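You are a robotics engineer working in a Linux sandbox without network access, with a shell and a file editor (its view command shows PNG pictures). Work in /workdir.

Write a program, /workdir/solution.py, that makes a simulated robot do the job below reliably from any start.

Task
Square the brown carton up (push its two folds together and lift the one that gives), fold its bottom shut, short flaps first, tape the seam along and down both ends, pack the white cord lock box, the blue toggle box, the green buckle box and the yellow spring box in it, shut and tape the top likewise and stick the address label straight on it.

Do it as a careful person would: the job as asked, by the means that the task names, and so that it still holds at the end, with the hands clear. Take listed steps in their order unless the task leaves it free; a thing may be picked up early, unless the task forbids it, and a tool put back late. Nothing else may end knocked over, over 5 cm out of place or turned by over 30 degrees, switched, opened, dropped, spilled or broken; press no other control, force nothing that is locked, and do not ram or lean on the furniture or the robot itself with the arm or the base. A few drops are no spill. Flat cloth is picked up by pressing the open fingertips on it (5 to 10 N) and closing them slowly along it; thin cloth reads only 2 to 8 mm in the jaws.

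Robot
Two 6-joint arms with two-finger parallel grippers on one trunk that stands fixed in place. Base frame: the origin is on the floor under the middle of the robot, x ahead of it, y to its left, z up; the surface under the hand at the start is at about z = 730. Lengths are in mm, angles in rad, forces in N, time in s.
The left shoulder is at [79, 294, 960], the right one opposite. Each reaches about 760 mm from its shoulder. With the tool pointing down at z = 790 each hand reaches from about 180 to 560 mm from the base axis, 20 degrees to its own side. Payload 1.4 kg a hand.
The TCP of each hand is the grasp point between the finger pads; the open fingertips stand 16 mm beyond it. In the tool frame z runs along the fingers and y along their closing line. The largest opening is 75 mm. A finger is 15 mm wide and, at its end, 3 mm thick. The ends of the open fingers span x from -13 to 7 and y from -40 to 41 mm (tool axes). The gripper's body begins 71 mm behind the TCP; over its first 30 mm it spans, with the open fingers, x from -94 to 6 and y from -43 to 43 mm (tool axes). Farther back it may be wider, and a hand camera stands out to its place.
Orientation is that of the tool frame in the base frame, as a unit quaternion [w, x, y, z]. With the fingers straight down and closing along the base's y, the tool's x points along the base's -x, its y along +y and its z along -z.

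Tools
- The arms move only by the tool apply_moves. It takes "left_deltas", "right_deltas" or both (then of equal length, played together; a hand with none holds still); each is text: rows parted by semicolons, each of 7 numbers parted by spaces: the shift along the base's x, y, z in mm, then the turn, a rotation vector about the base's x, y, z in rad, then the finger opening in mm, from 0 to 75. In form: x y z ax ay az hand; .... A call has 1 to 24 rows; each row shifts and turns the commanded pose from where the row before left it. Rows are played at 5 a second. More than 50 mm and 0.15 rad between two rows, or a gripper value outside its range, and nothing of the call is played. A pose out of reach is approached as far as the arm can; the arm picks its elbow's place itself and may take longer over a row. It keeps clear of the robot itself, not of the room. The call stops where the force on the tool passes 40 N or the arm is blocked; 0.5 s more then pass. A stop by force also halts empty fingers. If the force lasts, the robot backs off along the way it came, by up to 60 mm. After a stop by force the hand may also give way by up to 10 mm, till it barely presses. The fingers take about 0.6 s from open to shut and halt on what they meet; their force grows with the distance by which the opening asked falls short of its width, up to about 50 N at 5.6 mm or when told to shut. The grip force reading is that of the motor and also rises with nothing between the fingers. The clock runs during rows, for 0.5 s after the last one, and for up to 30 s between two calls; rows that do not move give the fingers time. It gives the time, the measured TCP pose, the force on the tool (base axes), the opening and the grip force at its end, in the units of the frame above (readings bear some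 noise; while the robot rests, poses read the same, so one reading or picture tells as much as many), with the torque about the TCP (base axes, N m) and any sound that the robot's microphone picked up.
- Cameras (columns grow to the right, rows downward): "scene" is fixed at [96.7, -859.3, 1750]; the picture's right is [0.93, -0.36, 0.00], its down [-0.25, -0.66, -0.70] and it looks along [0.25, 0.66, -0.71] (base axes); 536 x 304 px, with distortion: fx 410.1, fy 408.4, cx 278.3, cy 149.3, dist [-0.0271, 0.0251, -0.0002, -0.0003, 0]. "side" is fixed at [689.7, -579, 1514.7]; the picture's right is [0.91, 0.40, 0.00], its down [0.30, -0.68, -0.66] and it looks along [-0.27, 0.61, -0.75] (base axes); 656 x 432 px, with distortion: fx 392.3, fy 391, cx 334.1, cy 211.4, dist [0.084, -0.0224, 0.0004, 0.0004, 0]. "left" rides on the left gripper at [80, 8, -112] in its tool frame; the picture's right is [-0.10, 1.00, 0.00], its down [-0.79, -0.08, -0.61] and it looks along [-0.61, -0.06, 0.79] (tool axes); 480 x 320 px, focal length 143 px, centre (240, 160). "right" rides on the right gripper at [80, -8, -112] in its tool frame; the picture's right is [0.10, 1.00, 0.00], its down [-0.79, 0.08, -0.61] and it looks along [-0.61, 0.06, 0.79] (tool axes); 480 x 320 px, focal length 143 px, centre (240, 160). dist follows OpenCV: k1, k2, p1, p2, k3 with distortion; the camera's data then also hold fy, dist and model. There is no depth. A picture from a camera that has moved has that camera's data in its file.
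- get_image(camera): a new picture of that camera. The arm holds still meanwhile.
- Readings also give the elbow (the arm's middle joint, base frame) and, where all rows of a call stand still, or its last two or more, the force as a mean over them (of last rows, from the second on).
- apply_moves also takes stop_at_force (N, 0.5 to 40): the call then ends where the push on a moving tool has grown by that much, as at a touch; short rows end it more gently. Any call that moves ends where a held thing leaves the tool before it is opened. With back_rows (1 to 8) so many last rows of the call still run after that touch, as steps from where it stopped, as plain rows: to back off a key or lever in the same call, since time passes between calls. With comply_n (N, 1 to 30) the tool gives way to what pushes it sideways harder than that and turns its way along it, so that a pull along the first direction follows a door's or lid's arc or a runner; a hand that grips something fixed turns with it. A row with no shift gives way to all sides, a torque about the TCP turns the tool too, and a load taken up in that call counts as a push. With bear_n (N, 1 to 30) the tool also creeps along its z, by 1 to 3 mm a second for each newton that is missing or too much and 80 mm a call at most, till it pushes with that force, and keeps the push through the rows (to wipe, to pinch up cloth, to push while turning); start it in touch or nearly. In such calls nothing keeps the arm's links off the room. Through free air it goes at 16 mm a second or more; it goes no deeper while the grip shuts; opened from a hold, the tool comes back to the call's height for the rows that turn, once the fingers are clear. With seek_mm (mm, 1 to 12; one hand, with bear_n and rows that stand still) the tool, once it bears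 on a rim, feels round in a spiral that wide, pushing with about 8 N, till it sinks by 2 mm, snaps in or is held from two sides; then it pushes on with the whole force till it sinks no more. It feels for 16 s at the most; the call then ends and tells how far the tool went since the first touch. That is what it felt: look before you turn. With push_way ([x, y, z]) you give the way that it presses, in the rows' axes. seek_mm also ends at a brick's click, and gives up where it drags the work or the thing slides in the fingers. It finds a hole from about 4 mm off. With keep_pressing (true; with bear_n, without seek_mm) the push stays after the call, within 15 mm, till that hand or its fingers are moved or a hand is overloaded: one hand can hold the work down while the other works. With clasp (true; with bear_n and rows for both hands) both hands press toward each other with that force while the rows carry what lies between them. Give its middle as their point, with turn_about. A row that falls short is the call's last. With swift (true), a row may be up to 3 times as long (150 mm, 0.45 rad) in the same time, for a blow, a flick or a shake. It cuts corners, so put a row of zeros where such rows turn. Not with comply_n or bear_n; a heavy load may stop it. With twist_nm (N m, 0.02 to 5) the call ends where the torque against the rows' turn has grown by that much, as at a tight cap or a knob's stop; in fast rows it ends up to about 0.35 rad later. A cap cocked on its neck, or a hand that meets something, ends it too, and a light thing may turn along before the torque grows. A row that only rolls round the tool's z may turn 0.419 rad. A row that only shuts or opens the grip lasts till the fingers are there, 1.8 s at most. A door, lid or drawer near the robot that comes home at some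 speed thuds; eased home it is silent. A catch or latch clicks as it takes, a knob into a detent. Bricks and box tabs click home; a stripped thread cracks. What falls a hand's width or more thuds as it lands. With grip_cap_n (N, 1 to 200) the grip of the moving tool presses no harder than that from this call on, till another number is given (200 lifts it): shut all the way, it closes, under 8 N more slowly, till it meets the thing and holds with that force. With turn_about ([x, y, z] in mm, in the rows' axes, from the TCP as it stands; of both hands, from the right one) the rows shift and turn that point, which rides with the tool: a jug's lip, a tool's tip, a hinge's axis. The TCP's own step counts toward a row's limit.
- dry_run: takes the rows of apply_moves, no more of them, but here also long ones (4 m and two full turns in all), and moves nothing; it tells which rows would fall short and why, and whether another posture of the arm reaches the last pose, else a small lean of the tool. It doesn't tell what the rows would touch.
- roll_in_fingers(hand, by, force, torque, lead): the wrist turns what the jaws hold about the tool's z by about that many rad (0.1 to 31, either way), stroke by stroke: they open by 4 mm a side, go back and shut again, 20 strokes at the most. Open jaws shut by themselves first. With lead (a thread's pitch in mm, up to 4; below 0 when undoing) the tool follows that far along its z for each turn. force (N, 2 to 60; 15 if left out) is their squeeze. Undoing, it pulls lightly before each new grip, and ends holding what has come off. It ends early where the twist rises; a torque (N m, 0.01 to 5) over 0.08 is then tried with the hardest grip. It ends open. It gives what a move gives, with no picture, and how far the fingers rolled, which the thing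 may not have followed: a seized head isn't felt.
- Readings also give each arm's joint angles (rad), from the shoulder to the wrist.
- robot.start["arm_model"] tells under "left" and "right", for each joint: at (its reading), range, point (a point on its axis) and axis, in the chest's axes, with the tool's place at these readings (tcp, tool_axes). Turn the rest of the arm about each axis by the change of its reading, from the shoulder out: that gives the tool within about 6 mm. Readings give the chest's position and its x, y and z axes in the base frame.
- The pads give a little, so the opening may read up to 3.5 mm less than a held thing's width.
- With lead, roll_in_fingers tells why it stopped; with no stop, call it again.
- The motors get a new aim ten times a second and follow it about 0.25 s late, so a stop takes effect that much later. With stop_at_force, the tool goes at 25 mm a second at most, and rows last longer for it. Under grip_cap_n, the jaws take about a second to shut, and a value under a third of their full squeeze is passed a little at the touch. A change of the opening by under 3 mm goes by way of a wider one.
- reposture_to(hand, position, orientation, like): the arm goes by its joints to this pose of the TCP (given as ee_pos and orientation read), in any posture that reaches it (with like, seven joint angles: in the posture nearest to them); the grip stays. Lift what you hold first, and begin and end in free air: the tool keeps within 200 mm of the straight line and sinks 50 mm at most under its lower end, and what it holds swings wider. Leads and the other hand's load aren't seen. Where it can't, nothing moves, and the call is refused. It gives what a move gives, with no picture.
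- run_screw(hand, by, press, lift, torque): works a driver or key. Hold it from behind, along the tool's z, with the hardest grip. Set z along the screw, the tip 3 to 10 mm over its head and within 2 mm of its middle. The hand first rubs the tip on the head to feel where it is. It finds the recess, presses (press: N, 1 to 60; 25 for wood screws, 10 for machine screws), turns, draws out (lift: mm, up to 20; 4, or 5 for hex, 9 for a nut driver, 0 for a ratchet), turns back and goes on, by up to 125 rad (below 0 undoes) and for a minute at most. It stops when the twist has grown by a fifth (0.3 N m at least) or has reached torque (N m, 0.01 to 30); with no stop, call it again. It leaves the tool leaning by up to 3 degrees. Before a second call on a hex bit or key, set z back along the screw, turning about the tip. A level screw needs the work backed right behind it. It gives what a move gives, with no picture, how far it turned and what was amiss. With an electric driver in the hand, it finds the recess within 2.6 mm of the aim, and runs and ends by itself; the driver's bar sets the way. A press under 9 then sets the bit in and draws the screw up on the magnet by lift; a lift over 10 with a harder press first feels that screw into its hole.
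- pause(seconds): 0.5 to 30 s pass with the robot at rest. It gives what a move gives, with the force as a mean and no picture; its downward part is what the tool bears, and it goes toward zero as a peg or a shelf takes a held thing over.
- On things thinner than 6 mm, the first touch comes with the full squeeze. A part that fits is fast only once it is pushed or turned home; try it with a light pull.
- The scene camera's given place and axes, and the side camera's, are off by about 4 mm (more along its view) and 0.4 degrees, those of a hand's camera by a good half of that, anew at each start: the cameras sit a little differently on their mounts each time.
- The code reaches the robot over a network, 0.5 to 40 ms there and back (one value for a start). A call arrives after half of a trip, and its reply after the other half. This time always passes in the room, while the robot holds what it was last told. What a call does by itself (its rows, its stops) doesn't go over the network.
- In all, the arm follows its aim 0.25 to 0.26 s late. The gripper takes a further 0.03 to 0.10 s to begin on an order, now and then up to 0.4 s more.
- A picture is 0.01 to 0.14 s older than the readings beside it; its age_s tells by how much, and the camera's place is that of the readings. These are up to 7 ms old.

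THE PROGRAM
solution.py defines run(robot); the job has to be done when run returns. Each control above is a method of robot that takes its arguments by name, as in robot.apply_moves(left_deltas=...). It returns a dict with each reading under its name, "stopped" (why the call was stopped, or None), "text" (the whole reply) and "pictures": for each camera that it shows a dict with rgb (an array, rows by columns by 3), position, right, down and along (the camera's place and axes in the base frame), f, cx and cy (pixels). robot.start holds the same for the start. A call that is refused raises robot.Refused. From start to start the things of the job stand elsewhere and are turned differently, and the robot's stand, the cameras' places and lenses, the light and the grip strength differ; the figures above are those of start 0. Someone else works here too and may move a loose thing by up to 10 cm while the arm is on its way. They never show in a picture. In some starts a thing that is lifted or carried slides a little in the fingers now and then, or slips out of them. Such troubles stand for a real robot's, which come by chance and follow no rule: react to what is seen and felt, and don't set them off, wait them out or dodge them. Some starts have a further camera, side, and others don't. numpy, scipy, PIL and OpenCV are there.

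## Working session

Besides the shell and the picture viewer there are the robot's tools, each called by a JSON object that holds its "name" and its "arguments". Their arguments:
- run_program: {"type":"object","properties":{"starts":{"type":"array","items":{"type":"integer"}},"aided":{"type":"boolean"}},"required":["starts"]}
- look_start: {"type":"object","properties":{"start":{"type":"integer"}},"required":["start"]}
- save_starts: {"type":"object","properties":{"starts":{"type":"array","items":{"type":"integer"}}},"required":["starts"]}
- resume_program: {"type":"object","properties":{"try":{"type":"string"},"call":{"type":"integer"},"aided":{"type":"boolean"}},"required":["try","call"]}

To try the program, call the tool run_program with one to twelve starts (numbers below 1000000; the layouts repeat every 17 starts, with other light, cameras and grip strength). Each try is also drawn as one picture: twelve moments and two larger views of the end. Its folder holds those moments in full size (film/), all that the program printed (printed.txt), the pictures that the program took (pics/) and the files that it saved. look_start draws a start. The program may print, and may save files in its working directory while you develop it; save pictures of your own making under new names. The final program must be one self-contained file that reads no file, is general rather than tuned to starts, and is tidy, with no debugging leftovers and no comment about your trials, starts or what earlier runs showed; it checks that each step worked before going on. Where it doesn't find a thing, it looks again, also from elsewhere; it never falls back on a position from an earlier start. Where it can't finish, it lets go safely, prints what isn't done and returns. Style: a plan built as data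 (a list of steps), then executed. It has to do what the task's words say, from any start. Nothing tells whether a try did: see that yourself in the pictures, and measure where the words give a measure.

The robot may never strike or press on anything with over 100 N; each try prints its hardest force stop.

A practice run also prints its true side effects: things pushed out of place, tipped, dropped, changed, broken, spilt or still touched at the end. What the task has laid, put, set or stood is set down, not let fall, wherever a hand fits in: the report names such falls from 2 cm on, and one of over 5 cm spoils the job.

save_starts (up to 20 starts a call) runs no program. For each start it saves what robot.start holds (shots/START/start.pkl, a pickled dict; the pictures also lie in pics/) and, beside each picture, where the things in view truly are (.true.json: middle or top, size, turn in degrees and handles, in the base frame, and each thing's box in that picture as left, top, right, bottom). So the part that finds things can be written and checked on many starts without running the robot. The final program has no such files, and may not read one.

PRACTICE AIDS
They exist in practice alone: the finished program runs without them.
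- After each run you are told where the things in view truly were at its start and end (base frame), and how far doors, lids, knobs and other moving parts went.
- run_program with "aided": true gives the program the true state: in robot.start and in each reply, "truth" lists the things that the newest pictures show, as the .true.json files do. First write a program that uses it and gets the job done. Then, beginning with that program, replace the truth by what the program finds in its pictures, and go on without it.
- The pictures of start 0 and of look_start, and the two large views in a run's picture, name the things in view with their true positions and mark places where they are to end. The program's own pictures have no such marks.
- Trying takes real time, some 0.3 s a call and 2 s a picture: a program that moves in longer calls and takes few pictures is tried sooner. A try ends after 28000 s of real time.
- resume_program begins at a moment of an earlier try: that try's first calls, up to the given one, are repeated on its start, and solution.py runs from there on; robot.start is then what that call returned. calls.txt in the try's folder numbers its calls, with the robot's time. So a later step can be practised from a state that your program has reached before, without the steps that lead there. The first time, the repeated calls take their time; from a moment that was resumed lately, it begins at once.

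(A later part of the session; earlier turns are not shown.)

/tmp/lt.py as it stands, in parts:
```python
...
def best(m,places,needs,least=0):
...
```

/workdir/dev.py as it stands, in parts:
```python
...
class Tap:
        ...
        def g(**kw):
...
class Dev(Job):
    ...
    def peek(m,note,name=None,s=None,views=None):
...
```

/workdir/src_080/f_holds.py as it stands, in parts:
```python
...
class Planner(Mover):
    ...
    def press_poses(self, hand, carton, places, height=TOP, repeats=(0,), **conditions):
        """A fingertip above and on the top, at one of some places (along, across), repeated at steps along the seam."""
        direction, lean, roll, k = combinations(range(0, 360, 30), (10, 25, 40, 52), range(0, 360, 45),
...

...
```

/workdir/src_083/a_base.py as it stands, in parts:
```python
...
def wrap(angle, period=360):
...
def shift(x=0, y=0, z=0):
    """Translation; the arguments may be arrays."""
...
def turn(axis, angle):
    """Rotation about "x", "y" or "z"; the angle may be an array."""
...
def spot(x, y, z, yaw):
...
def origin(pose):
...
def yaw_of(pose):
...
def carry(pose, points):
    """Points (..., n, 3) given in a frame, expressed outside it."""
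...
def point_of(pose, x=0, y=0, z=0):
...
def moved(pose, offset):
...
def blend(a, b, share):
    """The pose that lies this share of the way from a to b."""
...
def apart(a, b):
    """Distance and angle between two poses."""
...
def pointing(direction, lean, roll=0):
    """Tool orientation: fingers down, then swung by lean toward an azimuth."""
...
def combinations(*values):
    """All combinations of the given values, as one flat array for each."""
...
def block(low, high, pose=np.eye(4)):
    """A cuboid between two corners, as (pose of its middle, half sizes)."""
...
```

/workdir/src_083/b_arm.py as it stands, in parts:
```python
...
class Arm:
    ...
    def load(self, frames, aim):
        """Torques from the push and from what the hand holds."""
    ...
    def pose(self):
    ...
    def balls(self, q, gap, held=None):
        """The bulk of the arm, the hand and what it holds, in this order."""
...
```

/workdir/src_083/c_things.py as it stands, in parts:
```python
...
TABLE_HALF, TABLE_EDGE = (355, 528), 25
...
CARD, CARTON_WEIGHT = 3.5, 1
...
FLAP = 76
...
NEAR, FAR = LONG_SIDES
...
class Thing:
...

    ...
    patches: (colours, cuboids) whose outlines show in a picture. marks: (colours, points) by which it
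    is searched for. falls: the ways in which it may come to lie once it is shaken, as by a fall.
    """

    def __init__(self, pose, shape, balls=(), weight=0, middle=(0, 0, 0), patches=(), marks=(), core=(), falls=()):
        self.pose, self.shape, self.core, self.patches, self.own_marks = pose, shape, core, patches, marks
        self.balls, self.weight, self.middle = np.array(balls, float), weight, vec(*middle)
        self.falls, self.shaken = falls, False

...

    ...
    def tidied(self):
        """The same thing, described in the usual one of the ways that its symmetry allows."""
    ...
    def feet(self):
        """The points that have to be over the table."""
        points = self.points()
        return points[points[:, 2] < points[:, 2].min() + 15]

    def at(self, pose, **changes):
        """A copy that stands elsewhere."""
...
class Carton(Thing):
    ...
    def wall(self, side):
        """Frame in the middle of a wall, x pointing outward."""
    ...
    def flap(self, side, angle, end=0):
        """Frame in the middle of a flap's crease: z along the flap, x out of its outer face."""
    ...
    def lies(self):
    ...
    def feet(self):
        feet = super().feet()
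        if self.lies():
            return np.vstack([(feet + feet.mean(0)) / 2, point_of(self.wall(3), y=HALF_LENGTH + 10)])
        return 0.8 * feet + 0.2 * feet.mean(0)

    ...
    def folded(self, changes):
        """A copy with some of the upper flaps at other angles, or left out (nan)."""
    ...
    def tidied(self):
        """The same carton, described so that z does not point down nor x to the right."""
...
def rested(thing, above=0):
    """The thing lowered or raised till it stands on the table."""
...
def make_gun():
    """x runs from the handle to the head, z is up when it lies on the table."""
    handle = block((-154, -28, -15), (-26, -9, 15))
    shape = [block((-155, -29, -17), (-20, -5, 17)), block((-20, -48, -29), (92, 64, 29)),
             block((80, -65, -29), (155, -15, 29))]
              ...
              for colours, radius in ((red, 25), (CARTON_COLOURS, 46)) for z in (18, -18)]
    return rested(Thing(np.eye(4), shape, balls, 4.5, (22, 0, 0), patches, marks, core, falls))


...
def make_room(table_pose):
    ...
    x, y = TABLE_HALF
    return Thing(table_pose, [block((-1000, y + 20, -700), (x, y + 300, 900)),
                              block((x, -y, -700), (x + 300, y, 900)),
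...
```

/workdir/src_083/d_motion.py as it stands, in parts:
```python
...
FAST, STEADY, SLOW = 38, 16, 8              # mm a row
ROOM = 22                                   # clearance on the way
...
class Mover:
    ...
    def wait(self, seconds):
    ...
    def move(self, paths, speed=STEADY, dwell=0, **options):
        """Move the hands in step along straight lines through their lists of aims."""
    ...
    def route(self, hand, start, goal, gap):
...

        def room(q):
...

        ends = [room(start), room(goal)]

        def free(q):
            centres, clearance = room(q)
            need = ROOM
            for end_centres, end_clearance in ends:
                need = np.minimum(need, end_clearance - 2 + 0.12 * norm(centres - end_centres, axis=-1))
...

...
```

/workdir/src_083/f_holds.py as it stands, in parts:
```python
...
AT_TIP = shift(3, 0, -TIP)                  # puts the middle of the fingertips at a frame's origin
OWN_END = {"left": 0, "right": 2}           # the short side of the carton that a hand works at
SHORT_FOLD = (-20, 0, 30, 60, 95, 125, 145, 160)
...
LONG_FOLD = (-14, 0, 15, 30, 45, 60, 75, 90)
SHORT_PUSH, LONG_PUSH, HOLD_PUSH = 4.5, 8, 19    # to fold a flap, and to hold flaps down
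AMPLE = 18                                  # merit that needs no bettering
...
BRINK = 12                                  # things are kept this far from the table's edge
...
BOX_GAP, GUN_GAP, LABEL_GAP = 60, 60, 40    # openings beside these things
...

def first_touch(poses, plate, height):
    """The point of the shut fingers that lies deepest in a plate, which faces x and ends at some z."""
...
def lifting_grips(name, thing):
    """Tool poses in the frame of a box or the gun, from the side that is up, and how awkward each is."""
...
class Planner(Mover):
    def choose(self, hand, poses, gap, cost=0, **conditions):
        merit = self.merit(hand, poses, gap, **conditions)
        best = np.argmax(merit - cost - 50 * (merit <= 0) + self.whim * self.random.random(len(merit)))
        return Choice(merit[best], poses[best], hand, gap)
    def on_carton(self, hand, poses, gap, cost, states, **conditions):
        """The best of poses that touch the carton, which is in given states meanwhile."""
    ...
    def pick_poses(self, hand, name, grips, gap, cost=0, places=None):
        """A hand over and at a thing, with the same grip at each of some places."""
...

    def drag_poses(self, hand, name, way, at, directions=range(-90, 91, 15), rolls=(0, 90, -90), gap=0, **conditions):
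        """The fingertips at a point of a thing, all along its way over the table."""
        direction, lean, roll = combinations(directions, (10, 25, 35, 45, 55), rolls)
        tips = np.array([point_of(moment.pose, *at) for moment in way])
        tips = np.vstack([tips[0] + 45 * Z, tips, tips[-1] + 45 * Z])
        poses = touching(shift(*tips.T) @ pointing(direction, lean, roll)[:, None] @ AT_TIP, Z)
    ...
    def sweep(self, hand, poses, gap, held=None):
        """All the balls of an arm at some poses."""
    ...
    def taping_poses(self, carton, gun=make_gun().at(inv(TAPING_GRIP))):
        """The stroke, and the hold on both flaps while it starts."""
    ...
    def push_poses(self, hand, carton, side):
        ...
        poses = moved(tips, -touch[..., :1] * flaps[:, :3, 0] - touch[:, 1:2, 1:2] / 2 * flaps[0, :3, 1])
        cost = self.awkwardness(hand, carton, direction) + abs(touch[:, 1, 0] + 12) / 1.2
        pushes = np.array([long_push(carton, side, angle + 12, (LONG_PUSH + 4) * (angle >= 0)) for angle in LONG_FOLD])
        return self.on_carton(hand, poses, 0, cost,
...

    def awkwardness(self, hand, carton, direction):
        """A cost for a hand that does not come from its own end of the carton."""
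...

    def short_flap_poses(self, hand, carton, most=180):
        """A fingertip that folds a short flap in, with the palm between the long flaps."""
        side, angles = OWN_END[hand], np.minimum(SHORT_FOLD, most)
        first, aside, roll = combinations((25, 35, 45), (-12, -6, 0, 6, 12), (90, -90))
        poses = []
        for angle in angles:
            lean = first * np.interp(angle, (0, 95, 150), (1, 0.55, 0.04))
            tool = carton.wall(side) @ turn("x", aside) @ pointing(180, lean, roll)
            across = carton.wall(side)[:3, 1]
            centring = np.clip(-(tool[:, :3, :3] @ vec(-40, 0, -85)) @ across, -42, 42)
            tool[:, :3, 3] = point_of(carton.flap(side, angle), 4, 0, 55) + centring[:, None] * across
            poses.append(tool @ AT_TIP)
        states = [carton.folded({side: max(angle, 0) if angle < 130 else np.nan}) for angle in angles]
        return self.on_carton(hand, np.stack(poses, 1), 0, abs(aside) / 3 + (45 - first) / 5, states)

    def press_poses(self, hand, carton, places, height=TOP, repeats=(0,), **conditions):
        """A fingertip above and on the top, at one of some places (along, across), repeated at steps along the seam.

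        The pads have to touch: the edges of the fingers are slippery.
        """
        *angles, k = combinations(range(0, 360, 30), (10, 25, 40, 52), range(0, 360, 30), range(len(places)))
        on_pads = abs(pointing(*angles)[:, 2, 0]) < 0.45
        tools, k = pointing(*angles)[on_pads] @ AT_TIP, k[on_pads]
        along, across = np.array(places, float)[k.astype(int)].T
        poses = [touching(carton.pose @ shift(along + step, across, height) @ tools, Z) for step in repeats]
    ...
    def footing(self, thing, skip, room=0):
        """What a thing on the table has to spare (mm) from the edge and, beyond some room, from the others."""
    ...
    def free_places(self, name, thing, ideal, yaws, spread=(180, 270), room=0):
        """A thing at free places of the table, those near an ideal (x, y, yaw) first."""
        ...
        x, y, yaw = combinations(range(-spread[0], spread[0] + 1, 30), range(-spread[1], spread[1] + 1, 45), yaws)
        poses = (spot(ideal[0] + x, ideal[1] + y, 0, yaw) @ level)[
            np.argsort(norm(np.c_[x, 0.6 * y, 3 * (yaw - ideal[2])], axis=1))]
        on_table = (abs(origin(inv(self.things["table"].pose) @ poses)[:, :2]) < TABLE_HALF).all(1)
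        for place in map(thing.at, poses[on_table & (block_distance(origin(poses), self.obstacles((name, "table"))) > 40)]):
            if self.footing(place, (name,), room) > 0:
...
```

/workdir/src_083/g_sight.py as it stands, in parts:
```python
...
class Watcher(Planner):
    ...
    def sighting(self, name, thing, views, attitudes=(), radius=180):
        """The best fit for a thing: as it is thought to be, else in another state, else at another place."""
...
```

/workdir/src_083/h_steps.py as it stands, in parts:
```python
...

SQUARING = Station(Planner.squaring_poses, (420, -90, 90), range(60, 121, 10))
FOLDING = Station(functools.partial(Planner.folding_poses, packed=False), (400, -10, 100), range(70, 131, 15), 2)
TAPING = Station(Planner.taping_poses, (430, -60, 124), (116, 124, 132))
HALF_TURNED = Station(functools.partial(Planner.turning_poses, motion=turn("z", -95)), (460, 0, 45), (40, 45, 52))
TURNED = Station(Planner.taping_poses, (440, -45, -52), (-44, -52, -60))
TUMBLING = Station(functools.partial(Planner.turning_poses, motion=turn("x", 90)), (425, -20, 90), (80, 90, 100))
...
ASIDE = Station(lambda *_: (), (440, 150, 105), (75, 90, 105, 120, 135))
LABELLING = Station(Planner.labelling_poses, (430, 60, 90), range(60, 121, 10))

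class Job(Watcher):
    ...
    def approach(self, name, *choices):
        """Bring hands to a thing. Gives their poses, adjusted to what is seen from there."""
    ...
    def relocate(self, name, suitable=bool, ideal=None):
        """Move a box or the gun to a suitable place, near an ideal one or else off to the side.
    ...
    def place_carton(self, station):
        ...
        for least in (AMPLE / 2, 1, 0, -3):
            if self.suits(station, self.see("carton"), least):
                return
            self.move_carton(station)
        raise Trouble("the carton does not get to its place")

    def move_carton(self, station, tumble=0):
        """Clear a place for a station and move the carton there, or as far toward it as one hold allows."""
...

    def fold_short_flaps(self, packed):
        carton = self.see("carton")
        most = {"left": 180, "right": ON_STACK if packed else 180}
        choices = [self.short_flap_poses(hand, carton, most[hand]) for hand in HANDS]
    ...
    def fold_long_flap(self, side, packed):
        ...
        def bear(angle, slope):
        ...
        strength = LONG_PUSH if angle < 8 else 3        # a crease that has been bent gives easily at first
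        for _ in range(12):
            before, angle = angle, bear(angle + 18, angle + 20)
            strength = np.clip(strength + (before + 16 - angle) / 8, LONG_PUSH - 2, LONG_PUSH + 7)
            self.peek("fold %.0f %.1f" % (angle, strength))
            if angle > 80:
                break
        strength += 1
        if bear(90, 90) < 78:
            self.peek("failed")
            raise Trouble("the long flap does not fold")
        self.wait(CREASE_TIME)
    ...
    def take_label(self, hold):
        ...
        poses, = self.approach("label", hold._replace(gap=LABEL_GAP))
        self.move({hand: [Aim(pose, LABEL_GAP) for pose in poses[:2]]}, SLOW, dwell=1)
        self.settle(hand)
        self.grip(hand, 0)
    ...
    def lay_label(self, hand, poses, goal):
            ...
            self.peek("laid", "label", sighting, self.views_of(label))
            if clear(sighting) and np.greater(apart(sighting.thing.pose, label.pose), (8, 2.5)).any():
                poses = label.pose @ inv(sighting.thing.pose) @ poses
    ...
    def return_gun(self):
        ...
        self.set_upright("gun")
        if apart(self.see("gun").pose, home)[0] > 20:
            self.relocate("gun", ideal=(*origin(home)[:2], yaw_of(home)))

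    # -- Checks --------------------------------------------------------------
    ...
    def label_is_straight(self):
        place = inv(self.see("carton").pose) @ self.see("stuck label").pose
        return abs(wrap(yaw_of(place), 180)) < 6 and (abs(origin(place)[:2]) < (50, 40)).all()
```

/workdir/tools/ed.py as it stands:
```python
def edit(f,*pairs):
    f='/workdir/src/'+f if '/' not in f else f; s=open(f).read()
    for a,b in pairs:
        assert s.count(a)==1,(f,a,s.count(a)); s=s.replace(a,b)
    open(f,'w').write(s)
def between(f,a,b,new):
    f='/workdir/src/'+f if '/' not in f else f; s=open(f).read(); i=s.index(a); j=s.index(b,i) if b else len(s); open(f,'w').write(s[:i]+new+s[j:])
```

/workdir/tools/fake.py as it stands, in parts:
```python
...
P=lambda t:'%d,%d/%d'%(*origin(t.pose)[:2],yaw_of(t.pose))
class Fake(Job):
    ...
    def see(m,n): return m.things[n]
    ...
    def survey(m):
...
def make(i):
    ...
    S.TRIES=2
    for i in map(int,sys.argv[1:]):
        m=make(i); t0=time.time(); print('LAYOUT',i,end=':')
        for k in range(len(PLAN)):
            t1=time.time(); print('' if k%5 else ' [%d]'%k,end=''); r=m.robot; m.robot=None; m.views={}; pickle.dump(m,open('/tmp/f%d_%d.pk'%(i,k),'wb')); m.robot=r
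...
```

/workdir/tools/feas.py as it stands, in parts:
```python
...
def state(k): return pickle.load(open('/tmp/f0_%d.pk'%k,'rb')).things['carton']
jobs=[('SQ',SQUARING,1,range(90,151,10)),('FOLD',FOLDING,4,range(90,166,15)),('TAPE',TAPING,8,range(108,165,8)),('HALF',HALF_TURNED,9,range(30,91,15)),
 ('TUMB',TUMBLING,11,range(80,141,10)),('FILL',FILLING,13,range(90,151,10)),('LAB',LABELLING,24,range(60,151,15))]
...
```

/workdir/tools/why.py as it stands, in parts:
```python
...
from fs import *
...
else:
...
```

```bash
cd /workdir && export OMP_NUM_THREADS=1; python - <<'E'
import sys; sys.path.insert(0,'tools')
from ed import *
edit('c_things.py',
('block((-1000, y + 20, -700)','block((-1000, y - 2, -700)'),
('np.vstack([(feet + feet.mean(0)) / 2, point_of','np.vstack([(feet + 2 * feet.mean(0)) / 3, point_of'))
edit('d_motion.py',
('''        ends = [room(start), room(goal)]
''','''        ends = [room(start), room(goal)]
        carried = np.arange(len(ends[0][1])) >= len(arm.balls(start, gap))      # what is held may hang lower
'''),
('''            need = ROOM
''','''            need = ROOM * (1 + carried)
'''))
edit('f_holds.py',
('''        """The fingertips at a point of a thing, all along its way over the table."""
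        direction, lean, roll = combinations(directions, (10, 25, 35, 45, 55), rolls)
''','''        """The fingertips at a point of a thing, all along its way over the table."""
        angles = np.array(combinations(directions, (10, 25, 35, 45, 55, 62), rolls))
        direction, lean, roll = angles[:, on_pads(pointing(*angles), 0.6)]
'''),
('rolls=(0, 90, -90), gap=0','rolls=(0, 65, -65, 90, -90), gap=0'),
('''def first_touch(''','''def on_pads(tools, most=0.45):
    """Whether leaning fingers bear down with their pads. Their edges are slippery."""
    return abs(tools[:, 2, 0]) < most


def first_touch('''),
('''        """A fingertip above and on the top, at one of some places (along, across), repeated at steps along the seam.

        The pads have to touch: the edges of the fingers are slippery.
        """''','''        """A fingertip above and on the top, at one of some places (along, across), repeated at steps along the seam."""'''),
('''        on_pads = abs(pointing(*angles)[:, 2, 0]) < 0.45
        tools, k = pointing(*angles)[on_pads] @ AT_TIP, k[on_pads]
''','''        tools = pointing(*angles) @ AT_TIP
        tools, k = tools[on_pads(tools)], k[on_pads(tools)]
'''),
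('''    def awkwardness(self''','''    def spread_poses(self, carton, sides):
        """For each hand, a fingertip above, inside and against one of the long flaps, which it bends outward."""
        direction, lean, roll = combinations(range(0, 360, 20), (15, 25, 35, 45), range(0, 360, 30))
        beside = None
        for hand, side in zip(HANDS, sides):
            flaps = np.array([carton.flap(side, angle) for angle in SPREAD]) @ turn("z", 180) @ shift(CARD / 2)
            tips = shift(*origin(flaps @ shift(z=60)).T) @ pointing(direction, lean, roll)[:, None] @ AT_TIP
            poses = moved(tips, -first_touch(tips, flaps, FLAP)[..., :1] * flaps[:, :3, 0])
            choice = self.on_carton(hand, np.concatenate([moved(poses[:, :1], 45 * Z), poses], 1), 0,
                                    self.awkwardness(hand, carton, direction), [carton] * 4, beside=beside)
            yield choice
            beside = self.sweep(hand, choice.poses, 0)

    def awkwardness(self'''),
('''SHORT_PUSH, LONG_PUSH, HOLD_PUSH''','''SPREAD = (22, 4, -14)                       # bends a long flap outward
SHORT_PUSH, LONG_PUSH, HOLD_PUSH'''),
('''        poses = (spot(ideal[0] + x, ideal[1] + y, 0, yaw) @ level)[
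            np.argsort(norm(np.c_[x, 0.6 * y, 3 * (yaw - ideal[2])], axis=1))]
        on_table = (abs(origin(inv(self.things["table"].pose) @ poses)[:, :2]) < TABLE_HALF).all(1)
''','''        poses, table = spot(ideal[0] + x, ideal[1] + y, 0, yaw) @ level, self.things["table"].pose
        nearest = carry(inv(table) @ poses @ inv(thing.pose), thing.feet())[..., 0].min(-1)
        inward = np.clip(BRINK + 1 - TABLE_HALF[0] - nearest, 0, 35)        # from just over the edge back onto the table
        poses = moved(poses, inward[:, None] * table[:3, 0])[
            np.argsort(norm(np.c_[x, 0.6 * y, 3 * (yaw - ideal[2])], axis=1) + 70 * (inward > 0))]
        on_table = (abs(origin(inv(table) @ poses)[:, :2]) < TABLE_HALF).all(1)
'''),
('''        cost = self.awkwardness(hand, carton, direction) + abs(touch[:, 1, 0] + 12) / 1.2
''','''        edge_on = abs(tips[:, 1, :3, 0] @ flaps[1, :3, 0]) > 0.9
        cost = self.awkwardness(hand, carton, direction) + abs(touch[:, 1, 0] + 12) / 1.2 + 6 * edge_on
'''))
edit('h_steps.py',
('(420, -90, 90), range(60, 121, 10))','(420, -90, 90), (*range(60, 121, 10), 115, 125))'),
('range(70, 131, 15), 2)','range(55, 131, 15), 2)'),
('(116, 124, 132))','(116, 124, 132, 140))'),
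('(-44, -52, -60))','(-38, -44, -52, -60))'),
('(430, 60, 90), range(60, 121, 10))','(430, 60, 90), range(60, 131, 10))'),
('''    def fold_short_flaps(self, packed):
        carton = self.see("carton")
''','''    def spread_long_flaps(self):
        """Bend the long flaps a little outward. If one leans in, the short flaps catch on it."""
        carton = self.things["carton"]
        options = {sides: list(self.spread_poses(carton, sides)) for sides in ((FAR, NEAR), (NEAR, FAR))}
        sides = max(options, key=lambda sides: min(choice.merit for choice in options[sides]))
        poses = dict(zip(HANDS, self.approach("carton", *options[sides])))
        self.move({hand: [Aim(pose, 0, push * carton.wall(side)[:3, 0]) for pose, push in zip(poses[hand], (0, 0, 1, 7))]
                   for hand, side in zip(HANDS, sides)}, 6)
        self.wait(4)
        self.peek("spread")
        self.move({hand: [Aim(pose) for pose in poses[hand][-2::-1]] for hand in HANDS}, SLOW)

    def fold_short_flaps(self, packed):
        flaps = self.see("carton").flaps[0]
        if max(flaps[NEAR], flaps[FAR]) > (0 if self.whim else 3.5):
            with contextlib.suppress(NoRoom):
                self.spread_long_flaps()
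        carton = self.things["carton"]
'''),
('''        for _ in range(12):
            before, angle = angle, bear(angle + 18, angle + 20)
            strength = np.clip(strength + (before + 16 - angle) / 8, LONG_PUSH - 2, LONG_PUSH + 7)
            self.peek("fold %.0f %.1f" % (angle, strength))
            if angle > 80:
                break
        strength += 1
        if bear(90, 90) < 78:
''','''        for _ in range(12):
            before, angle = angle, bear(angle + 18, angle + 20)
            stuck = strength > LONG_PUSH + 4 and angle < before + 2
            strength = np.clip(strength + (before + 16 - angle) / 8, LONG_PUSH - 2, LONG_PUSH + 7)
            self.peek("fold %.0f %.1f" % (angle, strength))
            if angle > 80 or stuck:
                break
        strength += 1
        if angle < 65 or bear(90, 90) < 78:
'''),
('''        self.move({hand: [Aim(pose, LABEL_GAP) for pose in poses[:2]]}, SLOW, dwell=1)
''','''        self.move({hand: [Aim(poses[0], LABEL_GAP), Aim(blend(*poses[:2], 0.6), LABEL_GAP)]}, SLOW)
        self.move({hand: [Aim(poses[1], LABEL_GAP)]}, 3, dwell=1)
'''),
('''np.greater(apart(sighting.thing.pose, label.pose), (8, 2.5)).any():''',
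 '''not self.lies_well(sighting.thing, 3.5, 39):'''),
('''        place = inv(self.see("carton").pose) @ self.see("stuck label").pose
        return abs(wrap(yaw_of(place), 180)) < 6 and (abs(origin(place)[:2]) < (50, 40)).all()''',
'''        self.see("carton")
        return self.lies_well(self.see("stuck label"), 6, 42)

    def lies_well(self, label, askew, aside):
        place = inv(self.things["carton"].pose) @ label.pose
        return abs(wrap(yaw_of(place), 180)) < askew and (abs(origin(place)[:2]) < (45, aside)).all()'''),
('''        if apart(self.see("gun").pose, home)[0] > 20:
            self.relocate("gun", ideal=(*origin(home)[:2], yaw_of(home)))
''','''
        def at_home(place):
            return np.less(apart(place.pose, home), (40, 22)).all()

        for suitable in (at_home, bool) * (not at_home(self.things["gun"])):
            with contextlib.suppress(NoRoom):
                self.relocate("gun", suitable, (*origin(home)[:2], yaw_of(home)))
                break
'''))
E
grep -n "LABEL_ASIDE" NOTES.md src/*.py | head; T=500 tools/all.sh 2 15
```

```text
src/f_holds.py:31:LABEL_ASIDE = 32                            # from the seam to the label's middle
src/f_holds.py:265:        goals = carton.pose @ shift(0, side * LABEL_ASIDE, TOP + 3) @ turn("z", facing)
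LAYOUT 2: [0] drag-car>480,90/119 (merit 3) >430,170/115 {3: 19s} >460,125/119fold the short bottom flaps: the carton does not get to its place
fold the short bottom flaps: the carton does not get to its place
FAILED 4
 cpu 149 sim 139
LAYOUT 15: [0] whi>470,-555/0 blu>530,195/-24 gre>590,-30/0 drag-car>390,-45/89 {1: 11s} >400,-55/85 [5] gun>240,-660/-4 >430,-60/124 >400,-45/52 >410,-89/-44 [10] >425,-20/89 >425,-20/100 >375,15/110 drag-whi>543,-447/0 (merit -221) drag-whi>543,-447/0 (merit -221) blu>484,225/-25 {13: 11s} drag-whi>543,-447/0 (merit -221) drag-whi>543,-447/0 (merit -221) drag-gre>547,-3/0 (merit -4) drag-gre>507,120/0 drag-yel>599,86/87 drag-yel>591,135/87pack box 2 of 4: no box can be taken
 >345,-30/90 drag-whi>498,-513/0 (merit -221) drag-whi>543,-447/0 (merit -221) {14: 31s} [15] drag-whi>543,-447/0 (merit -221) drag-whi>543,-447/0 (merit -221) yel>470,194/0 {15: 12s} drag-whi>543,-447/0 (merit -221) drag-whi>543,-447/0 (merit -221)pack box 4 of 4: no box can be taken
 >375,15/110 drag-whi>543,-447/0 (merit -222) drag-whi>520,-480/0 (merit -221) whi>290,-195/100 {16: 29s} [20] >430,-60/116 >490,-45/52 >440,0/-37 >430,-30/90 [25] gun>120,-560/-25 cpu 136 sim 1362
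```

```bash
cd /workdir && export OMP_NUM_THREADS=1; sed -i "s/('FOLD',FOLDING,4,range(90,166,15))/('FOLD',FOLDING.first(2),4,range(25,166,15))/" tools/feas.py; python tools/feas.py 2 FOLD & timeout 60 python -u tools/why.py 2:4 | head -12; wait
```

```text
FOLD 0
    458,155/84 [9, -106]
    479,134/84 [7, -106]
    415,198/70 [-106, -105]
    394,219/70 [-105, -106]
    437,177/84 [10, -107]
FOLD -20
    422,163/70 [-20, 3]
    401,184/70 [-20, 1]
    380,205/70 [-20, 1]
    461,117/99 [20, -21]
    440,138/99 [20, -21]

  search search 0 9.0 None 1s
  search search 4 9.0 None 1s
  search search 5 9.0 None 1s
  search search 0 0 None 4s
  search search 4 0 None 4s
  search search 5 0 None 4s
  search search 0 0 ('460,125/119', [30, 30]) 0s >460,125/119
  search search 0 9.0 None 1s
  search search 4 9.0 None 1s
  search search 5 9.0 None 1s
  search search 0 0 None 4sTraceback (most recent call last):
  File "/workdir/src/i_plan.py", line 53, in perform
    job.place_carton(step.station)
    ~~~~~~~~~~~~~~~~^^^^^^^^^^^^^^
  File "/workdir/src/h_steps.py", line 263, in place_carton
    self.move_carton(station)
    ~~~~~~~~~~~~~~~~^^^^^^^^^
  File "/workdir/src/h_steps.py", line 300, in move_carton
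    found = search(*wish)
  File "/workdir/src/h_steps.py", line 288, in search
    goal = self.best_place(itertools.filterfalse(self.shuns, places), needs, least)
  File "/workdir/tools/why.py", line 5, in best
    t=time.time(); r=bp(m,places,needs,least); print('\n  search',sys._getframe(1).f_code.co_name,len(m.ignored),least,r and (P(r),[round(c.merit) for c in needs(r)]),'%.0fs'%(time.time()-t),end=''); return r
                                               ~~~~~^^^^^^^^^^^^^^^^^^^^^^^^^^^^^^^^^^^^^^^^^^^^^^^^^^^^^^^^^^^^^^^^^^^^^^^^^^^^^^^^^^^^^^^^^^^^^^^^^^^^^^^^^^^^^^^^^^^^^^^^^^^^^^^^^^^^^^^^^^^^^^^^^^
BrokenPipeError: [Errno 32] Broken pipe

During handling of the above exception, another exception occurred:

Traceback (most recent call last):
  File "/workdir/tools/why.py", line 13, in <module>
    S.TRIES=1; perform(m,PLAN[a[-1]])
               ~~~~~~~^^^^^^^^^^^^^^^
  File "/workdir/src/i_plan.py", line 59, in perform
    print(f"{step.what}: {trouble}")
    ~~~~~^^^^^^^^^^^^^^^^^^^^^^^^^^^
BrokenPipeError: [Errno 32] Broken pipe
```

```bash
cd /workdir && export OMP_NUM_THREADS=1; python - <<'E'
import sys; sys.path.insert(0,'tools')
from ed import *
between('f_holds.py','    def short_flap_poses','    def press_poses','''    def short_flap_poses(self, hand, carton, most=180):
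        """A fingertip that folds a short flap in, with the palm between the long flaps.

        The more upright the fingers end, the farther they bend it.
        """
        side, angles = OWN_END[hand], np.minimum(SHORT_FOLD, most)
        first, last, aside, roll = combinations((25, 35, 45), (2, 8, 14), (-12, -6, 0, 6, 12), (90, -90))
        poses = []
        for angle in angles:
            lean = last + (first - last) * np.interp(angle, (0, 95, 150), (1, 0.53, 0))
            tool = carton.wall(side) @ turn("x", aside) @ pointing(180, lean, roll)
            across = carton.wall(side)[:3, 1]
            centring = np.clip(-(tool[:, :3, :3] @ vec(-40, 0, -85)) @ across, -42, 42)
            tool[:, :3, 3] = point_of(carton.flap(side, np.minimum(angle, 162 - last)), 4, 0, 55) + centring[:, None] * across
            poses.append(tool @ AT_TIP)
        states = [carton.folded({side: max(angle, 0) if angle < 130 else np.nan}) for angle in angles]
        return self.on_carton(hand, np.stack(poses, 1), 0, abs(aside) / 3 + (45 - first) / 5 + last / 2, states,
                              ceiling=np.interp(last, (2, 8, 14), (30, 8, 5)))

''')
edit('f_holds.py',('''    def choose(self, hand, poses, gap, cost=0, **conditions):
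        merit = self.merit(hand, poses, gap, **conditions)
''','''    def choose(self, hand, poses, gap, cost=0, ceiling=np.inf, **conditions):
        merit = np.minimum(self.merit(hand, poses, gap, **conditions), ceiling)
'''))
E
sed -i 's/range(25,166,15)/range(70,131,10)/' tools/feas.py; python tools/feas.py 2 FOLD & sed -i 's/^if __name__==.__main__.:/if __name__=="__main__":/; s/    for i in map(int,sys.argv\[1:\]):/    for a in sys.argv[1:]:\n        i,k0=(list(map(int,a.split(":")))+[0])[:2]/; s/        for k in range(len(PLAN)):/        if k0: r=m.robot; m=pickle.load(open("\/tmp\/f%d_%d.pk"%(i,k0),"rb")); m.robot=r\n        for k in range(k0,len(PLAN)):/' tools/fake.py; timeout 400 python -u tools/fake.py 2:3 | cut -c1-1500; wait
```

```text
FOLD 0
    479,134/89 [19, 5]
    454,152/99 [19, 5]
    437,177/89 [19, 5]
    433,173/99 [19, 5]
    412,194/99 [19, 5]
FOLD -20
    422,163/89 [19, 8]
    444,141/89 [19, 7]
    401,184/89 [19, 7]
    422,163/79 [7, 8]
    401,184/79 [7, 8]
LAYOUT 2: >430,170/115 {3: 24s} >460,170/85 [5] >490,80/130 drag-gun>638,-28/47 (merit -129) drag-gun>638,-28/47 (merit -129)lay the tape gun ready: no place for the gun
 >440,194/105 drag-gun>626,14/47 (merit -129) drag-gun>626,14/47 (merit -130)lay the tape gun ready: no place for the gun
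FAILED 7
 cpu 40 sim 242
```

```bash
cd /workdir && export OMP_NUM_THREADS=1; python - <<'E'
import sys; sys.path.insert(0,'tools')
from ed import *
edit('f_holds.py',('on_pads(pointing(*angles), 0.6)]','on_pads(pointing(*angles), 1 if gap else 0.6)]'))
edit('c_things.py',('block((-155, -29, -17), (-20, -5, 17))','block((-155, -29, -13), (-20, -5, 17))'))
E
timeout 500 python -u tools/fake.py 2:7 | cut -c1-1500
```

```text
LAYOUT 2: drag-gun>710,5/47 drag-gun>662,18/47lay the tape gun ready: no place for the gun
 >440,194/105lay the tape gun ready: no place for the gun
FAILED 7
 cpu 5 sim 261
```

```bash
cd /workdir && export OMP_NUM_THREADS=1; cat > /tmp/g2.py <<'E'
import sys; sys.path[:0]=['/workdir','/workdir/tools']
from fake import *
m=make(2); m.survey(); g=m.things['gun']; del m.things['carton']; T=m.things['table'].pose
cur=g.at(spot(662,18,g.pose[2,3],47)); m.things['gun']=cur
grips,cost=lifting_grips('gun',cur)
for yaw in range(-180,180,15):
    row=[]
    for v in range(-330,-60,45):
        for u in range(-400,-150,4):
            p=g.at(spot(*point_of(T,u,v)[:2],g.pose[2,3],yaw))
            if m.footing(p,('gun',))>0: break
        a=m.pick_poses('right','gun',TAPING_GRIP[None],GUN_GAP,0,[p]).merit
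        if a>0: row.append('%s %d %d'%(P(p),a,m.pick_poses('right','gun',grips,GUN_GAP,cost,[cur,p]).merit))
    if row: print(row)
E
python /tmp/g2.py
```

```text
['526,12/-29 2 7', '494,44/-29 1 7']
['431,107/-14 8 -17']
```

```bash
cd /workdir && export OMP_NUM_THREADS=1; python - <<'E'
import sys; sys.path.insert(0,'tools')
from ed import *
between('f_holds.py','        nearest = carry(inv(table) @ poses','        on_table = (abs(origin(inv(table)','''        spare = carry(inv(table) @ poses @ inv(thing.pose), thing.feet())[..., 0].min(-1) + TABLE_HALF[0] - BRINK
        order = np.argsort(norm(np.c_[x, 0.6 * y, 3 * (yaw - ideal[2])], axis=1) + np.interp(spare, (0, 30), (70, 0)))
        poses = moved(poses, np.clip(1 - spare, 0, 35)[:, None] * table[:3, 0])[order]
''')
edit('c_things.py',('''        points = self.points()
        return points[points[:, 2] < points[:, 2].min() + 15]
''','''        points = self.points()
        points = points[points[:, 2] < points[:, 2].min() + 15]
        return points + self.overhang * (point_of(self.pose, *self.middle) - points)
'''),
('''    is searched for. falls: the ways in which it may come to lie once it is shaken, as by a fall.
    """
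''','''    is searched for. falls: the ways in which it may come to lie once it is shaken, as by a fall.
    overhang: the share of it that may stand out over the table's edge.
    """

    overhang = 0
'''),
('''(22, 0, 0), patches, marks, core, falls))''','''(22, 0, 0), patches, marks, core, falls).at(np.eye(4), overhang=0.45))'''),
('''        feet = super().feet()
        if self.lies():''','''        feet = super().feet()
        if self.lies():'''))
E
python /tmp/g2.py; timeout 500 python -u tools/fake.py 2:7 | cut -c1-1500
```

```text
['506,-7/-29 10 7', '475,24/-29 18 7', '443,56/-29 15 7', '411,88/-29 10 -97']
['411,88/-14 10 -37']
['449,61/105 2 7', '417,93/105 0 7']
LAYOUT 2: drag-gun>710,5/47 drag-gun>662,18/47lay the tape gun ready: no place for the gun
 >440,194/105lay the tape gun ready: no place for the gun
FAILED 7
 cpu 5 sim 261
```

```bash
cd /workdir && export OMP_NUM_THREADS=1; cat > /tmp/g3.py <<'E'
import sys; sys.path[:0]=['/workdir','/workdir/tools']
from fake import *
m=make(2); m.survey(); g=m.things.pop('gun'); del m.things['carton']; T=m.things['table'].pose; m.ignored=BOXES
cs=[pickle.load(open('/tmp/f0_%d.pk'%k,'rb')).things['carton'] for k in (8,21)]
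for lean in map(int,sys.argv[1:]):
  G=shift(-54,-17,-4)@pointing(0,lean,180); held=make_gun().at(inv(G))
  places=[p for p in m.free_places('gun',g,(500,-45,0),np.arange(-75,150,15),(150,180)) if norm(origin(p.pose@G-ARM_BASE['right'])[:2])<620]
  poses=np.array([[p.pose@G@HOVER,p.pose@G] for p in places]); me=m.merit('right',poses,60,skip=('table',)); places=[p for p,x in zip(places,me) if x>6]
  print('lean',lean,len(places))
  for c in cs:
    level=inv(spot(*origin(c.pose)[:2],0,yaw_of(c.pose)))@rested(c).pose; out=[]
    for yaw in (124,132,140,148):
        for v in range(-330,1,40):
            for u in range(-355,-150,5):
                p=c.at(spot(*point_of(T,u,v)[:2],0,yaw)@level)
                if m.footing(p,('carton',))>0: break
            me=min(round(x.merit) for x in m.taping_poses(p.tidied(),held))
            if me>2:
                m.things['carton']=p; best=max([(round(m.pick_poses('right','gun',G[None],GUN_GAP,0,[q]).merit),P(q)) for q in places if m.footing(q,('gun',),10)>0],default=None); del m.things['carton']
                out.append((best is not None and min(me,best[0]),P(p),me,best))
    print('  ',[o[1:] for o in sorted(out,key=lambda o:-o[0])[:4]])
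E
timeout 250 python /tmp/g3.py 0 30 > /tmp/a.txt & timeout 250 python /tmp/g3.py 15 40; wait; cat /tmp/a.txt
```

```text
lean 15 25
   [('384,194/148', 6, (9, '537,-37/90')), ('376,187/140', 5, (12, '522,-22/90')), ('373,184/131', 3, (12, '522,-22/90')), ('553,25/123', 6, None)]
   [('384,194/148', 7, (9, '537,-37/90')), ('376,187/140', 5, (12, '522,-22/90')), ('373,184/132', 3, (12, '522,-22/90')), ('581,-3/124', 7, None)]
lean 40 27
   []
   [('468,109/124', 7, (9, '606,-118/75')), ('429,127/132', 7, (9, '606,-118/75')), ('401,155/132', 7, (9, '606,-118/75')), ('440,138/124', 6, (9, '606,-118/75'))]
lean 0 11
   [('553,25/123', 6, None), ('525,53/123', 6, None), ('497,81/123', 5, None), ('468,109/123', 4, None)]
   [('581,-3/124', 8, None), ('553,25/124', 8, None), ('525,53/124', 7, None), ('497,81/124', 6, None)]
lean 30 29
   [('468,109/123', 6, (9, '606,-118/75')), ('401,155/131', 6, (9, '606,-118/75')), ('440,138/123', 5, (9, '606,-118/75')), ('429,127/131', 5, (9, '606,-118/75'))]
   [('458,99/132', 8, (9, '606,-118/75')), ('433,131/140', 8, (9, '606,-118/75')), ('429,127/132', 7, (9, '606,-118/75')), ('405,159/140', 7, (9, '606,-118/75'))]
```

```bash
cd /workdir; ls; wc -l src/*.py; cat solution.py; cat tools/all.sh
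```

```text
__pycache__
dev.py
lib0.py
pics
runs
shots
solution.py
src
src_079
src_080
src_083
start0
tools
v
   223 src/a_base.py
   174 src/b_arm.py
   339 src/c_things.py
   289 src/d_motion.py
   235 src/e_vision.py
   469 src/f_holds.py
   327 src/g_sight.py
   708 src/h_steps.py
    74 src/i_plan.py
  2838 total
import sys; sys.path.insert(0,'/workdir')
from dev import *
def run(robot):
    drive(robot,troubles=9,minutes=82,snap=('failed',))
#!/bin/bash
# dry run of the given layouts, two at a time
export OMP_NUM_THREADS=1; cd /workdir
echo ${@:-$(seq 0 16)} | tr ' ' '\n' | xargs -P2 -I{} sh -c 'timeout ${T:-200} python -u tools/fake.py {} > /tmp/fake{}.txt 2>&1'
for i in ${@:-$(seq 0 16)}; do cut -c1-900 /tmp/fake$i.txt | tail -6; done
```

```bash
cd /workdir; grep -n "TAPING_GRIP" src/*.py; cat /tmp/g3.py
```

```text
src/f_holds.py:19:TAPING_GRIP = shift(-54, -17, -4) @ pointing(0, 0, 180)
src/f_holds.py:317:    def taping_poses(self, carton, gun=make_gun().at(inv(TAPING_GRIP))):
src/h_steps.py:499:        return self.lay_ready("gun", lambda place: self.pick_poses("right", "gun", TAPING_GRIP[None], GUN_GAP, 0, [place]))
import sys; sys.path[:0]=['/workdir','/workdir/tools']
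from fake import *
m=make(2); m.survey(); g=m.things.pop('gun'); del m.things['carton']; T=m.things['table'].pose; m.ignored=BOXES
cs=[pickle.load(open('/tmp/f0_%d.pk'%k,'rb')).things['carton'] for k in (8,21)]
for lean in map(int,sys.argv[1:]):
  G=shift(-54,-17,-4)@pointing(0,lean,180); held=make_gun().at(inv(G))
  places=[p for p in m.free_places('gun',g,(500,-45,0),np.arange(-75,150,15),(150,180)) if norm(origin(p.pose@G-ARM_BASE['right'])[:2])<620]
  poses=np.array([[p.pose@G@HOVER,p.pose@G] for p in places]); me=m.merit('right',poses,60,skip=('table',)); places=[p for p,x in zip(places,me) if x>6]
  print('lean',lean,len(places))
  for c in cs:
    level=inv(spot(*origin(c.pose)[:2],0,yaw_of(c.pose)))@rested(c).pose; out=[]
    for yaw in (124,132,140,148):
        for v in range(-330,1,40):
            for u in range(-355,-150,5):
                p=c.at(spot(*point_of(T,u,v)[:2],0,yaw)@level)
                if m.footing(p,('carton',))>0: break
            me=min(round(x.merit) for x in m.taping_poses(p.tidied(),held))
            if me>2:
                m.things['carton']=p; best=max([(round(m.pick_poses('right','gun',G[None],GUN_GAP,0,[q]).merit),P(q)) for q in places if m.footing(q,('gun',),10)>0],default=None); del m.things['carton']
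                out.append((best is not None and min(me,best[0]),P(p),me,best))
    print('  ',[o[1:] for o in sorted(out,key=lambda o:-o[0])[:4]])
```

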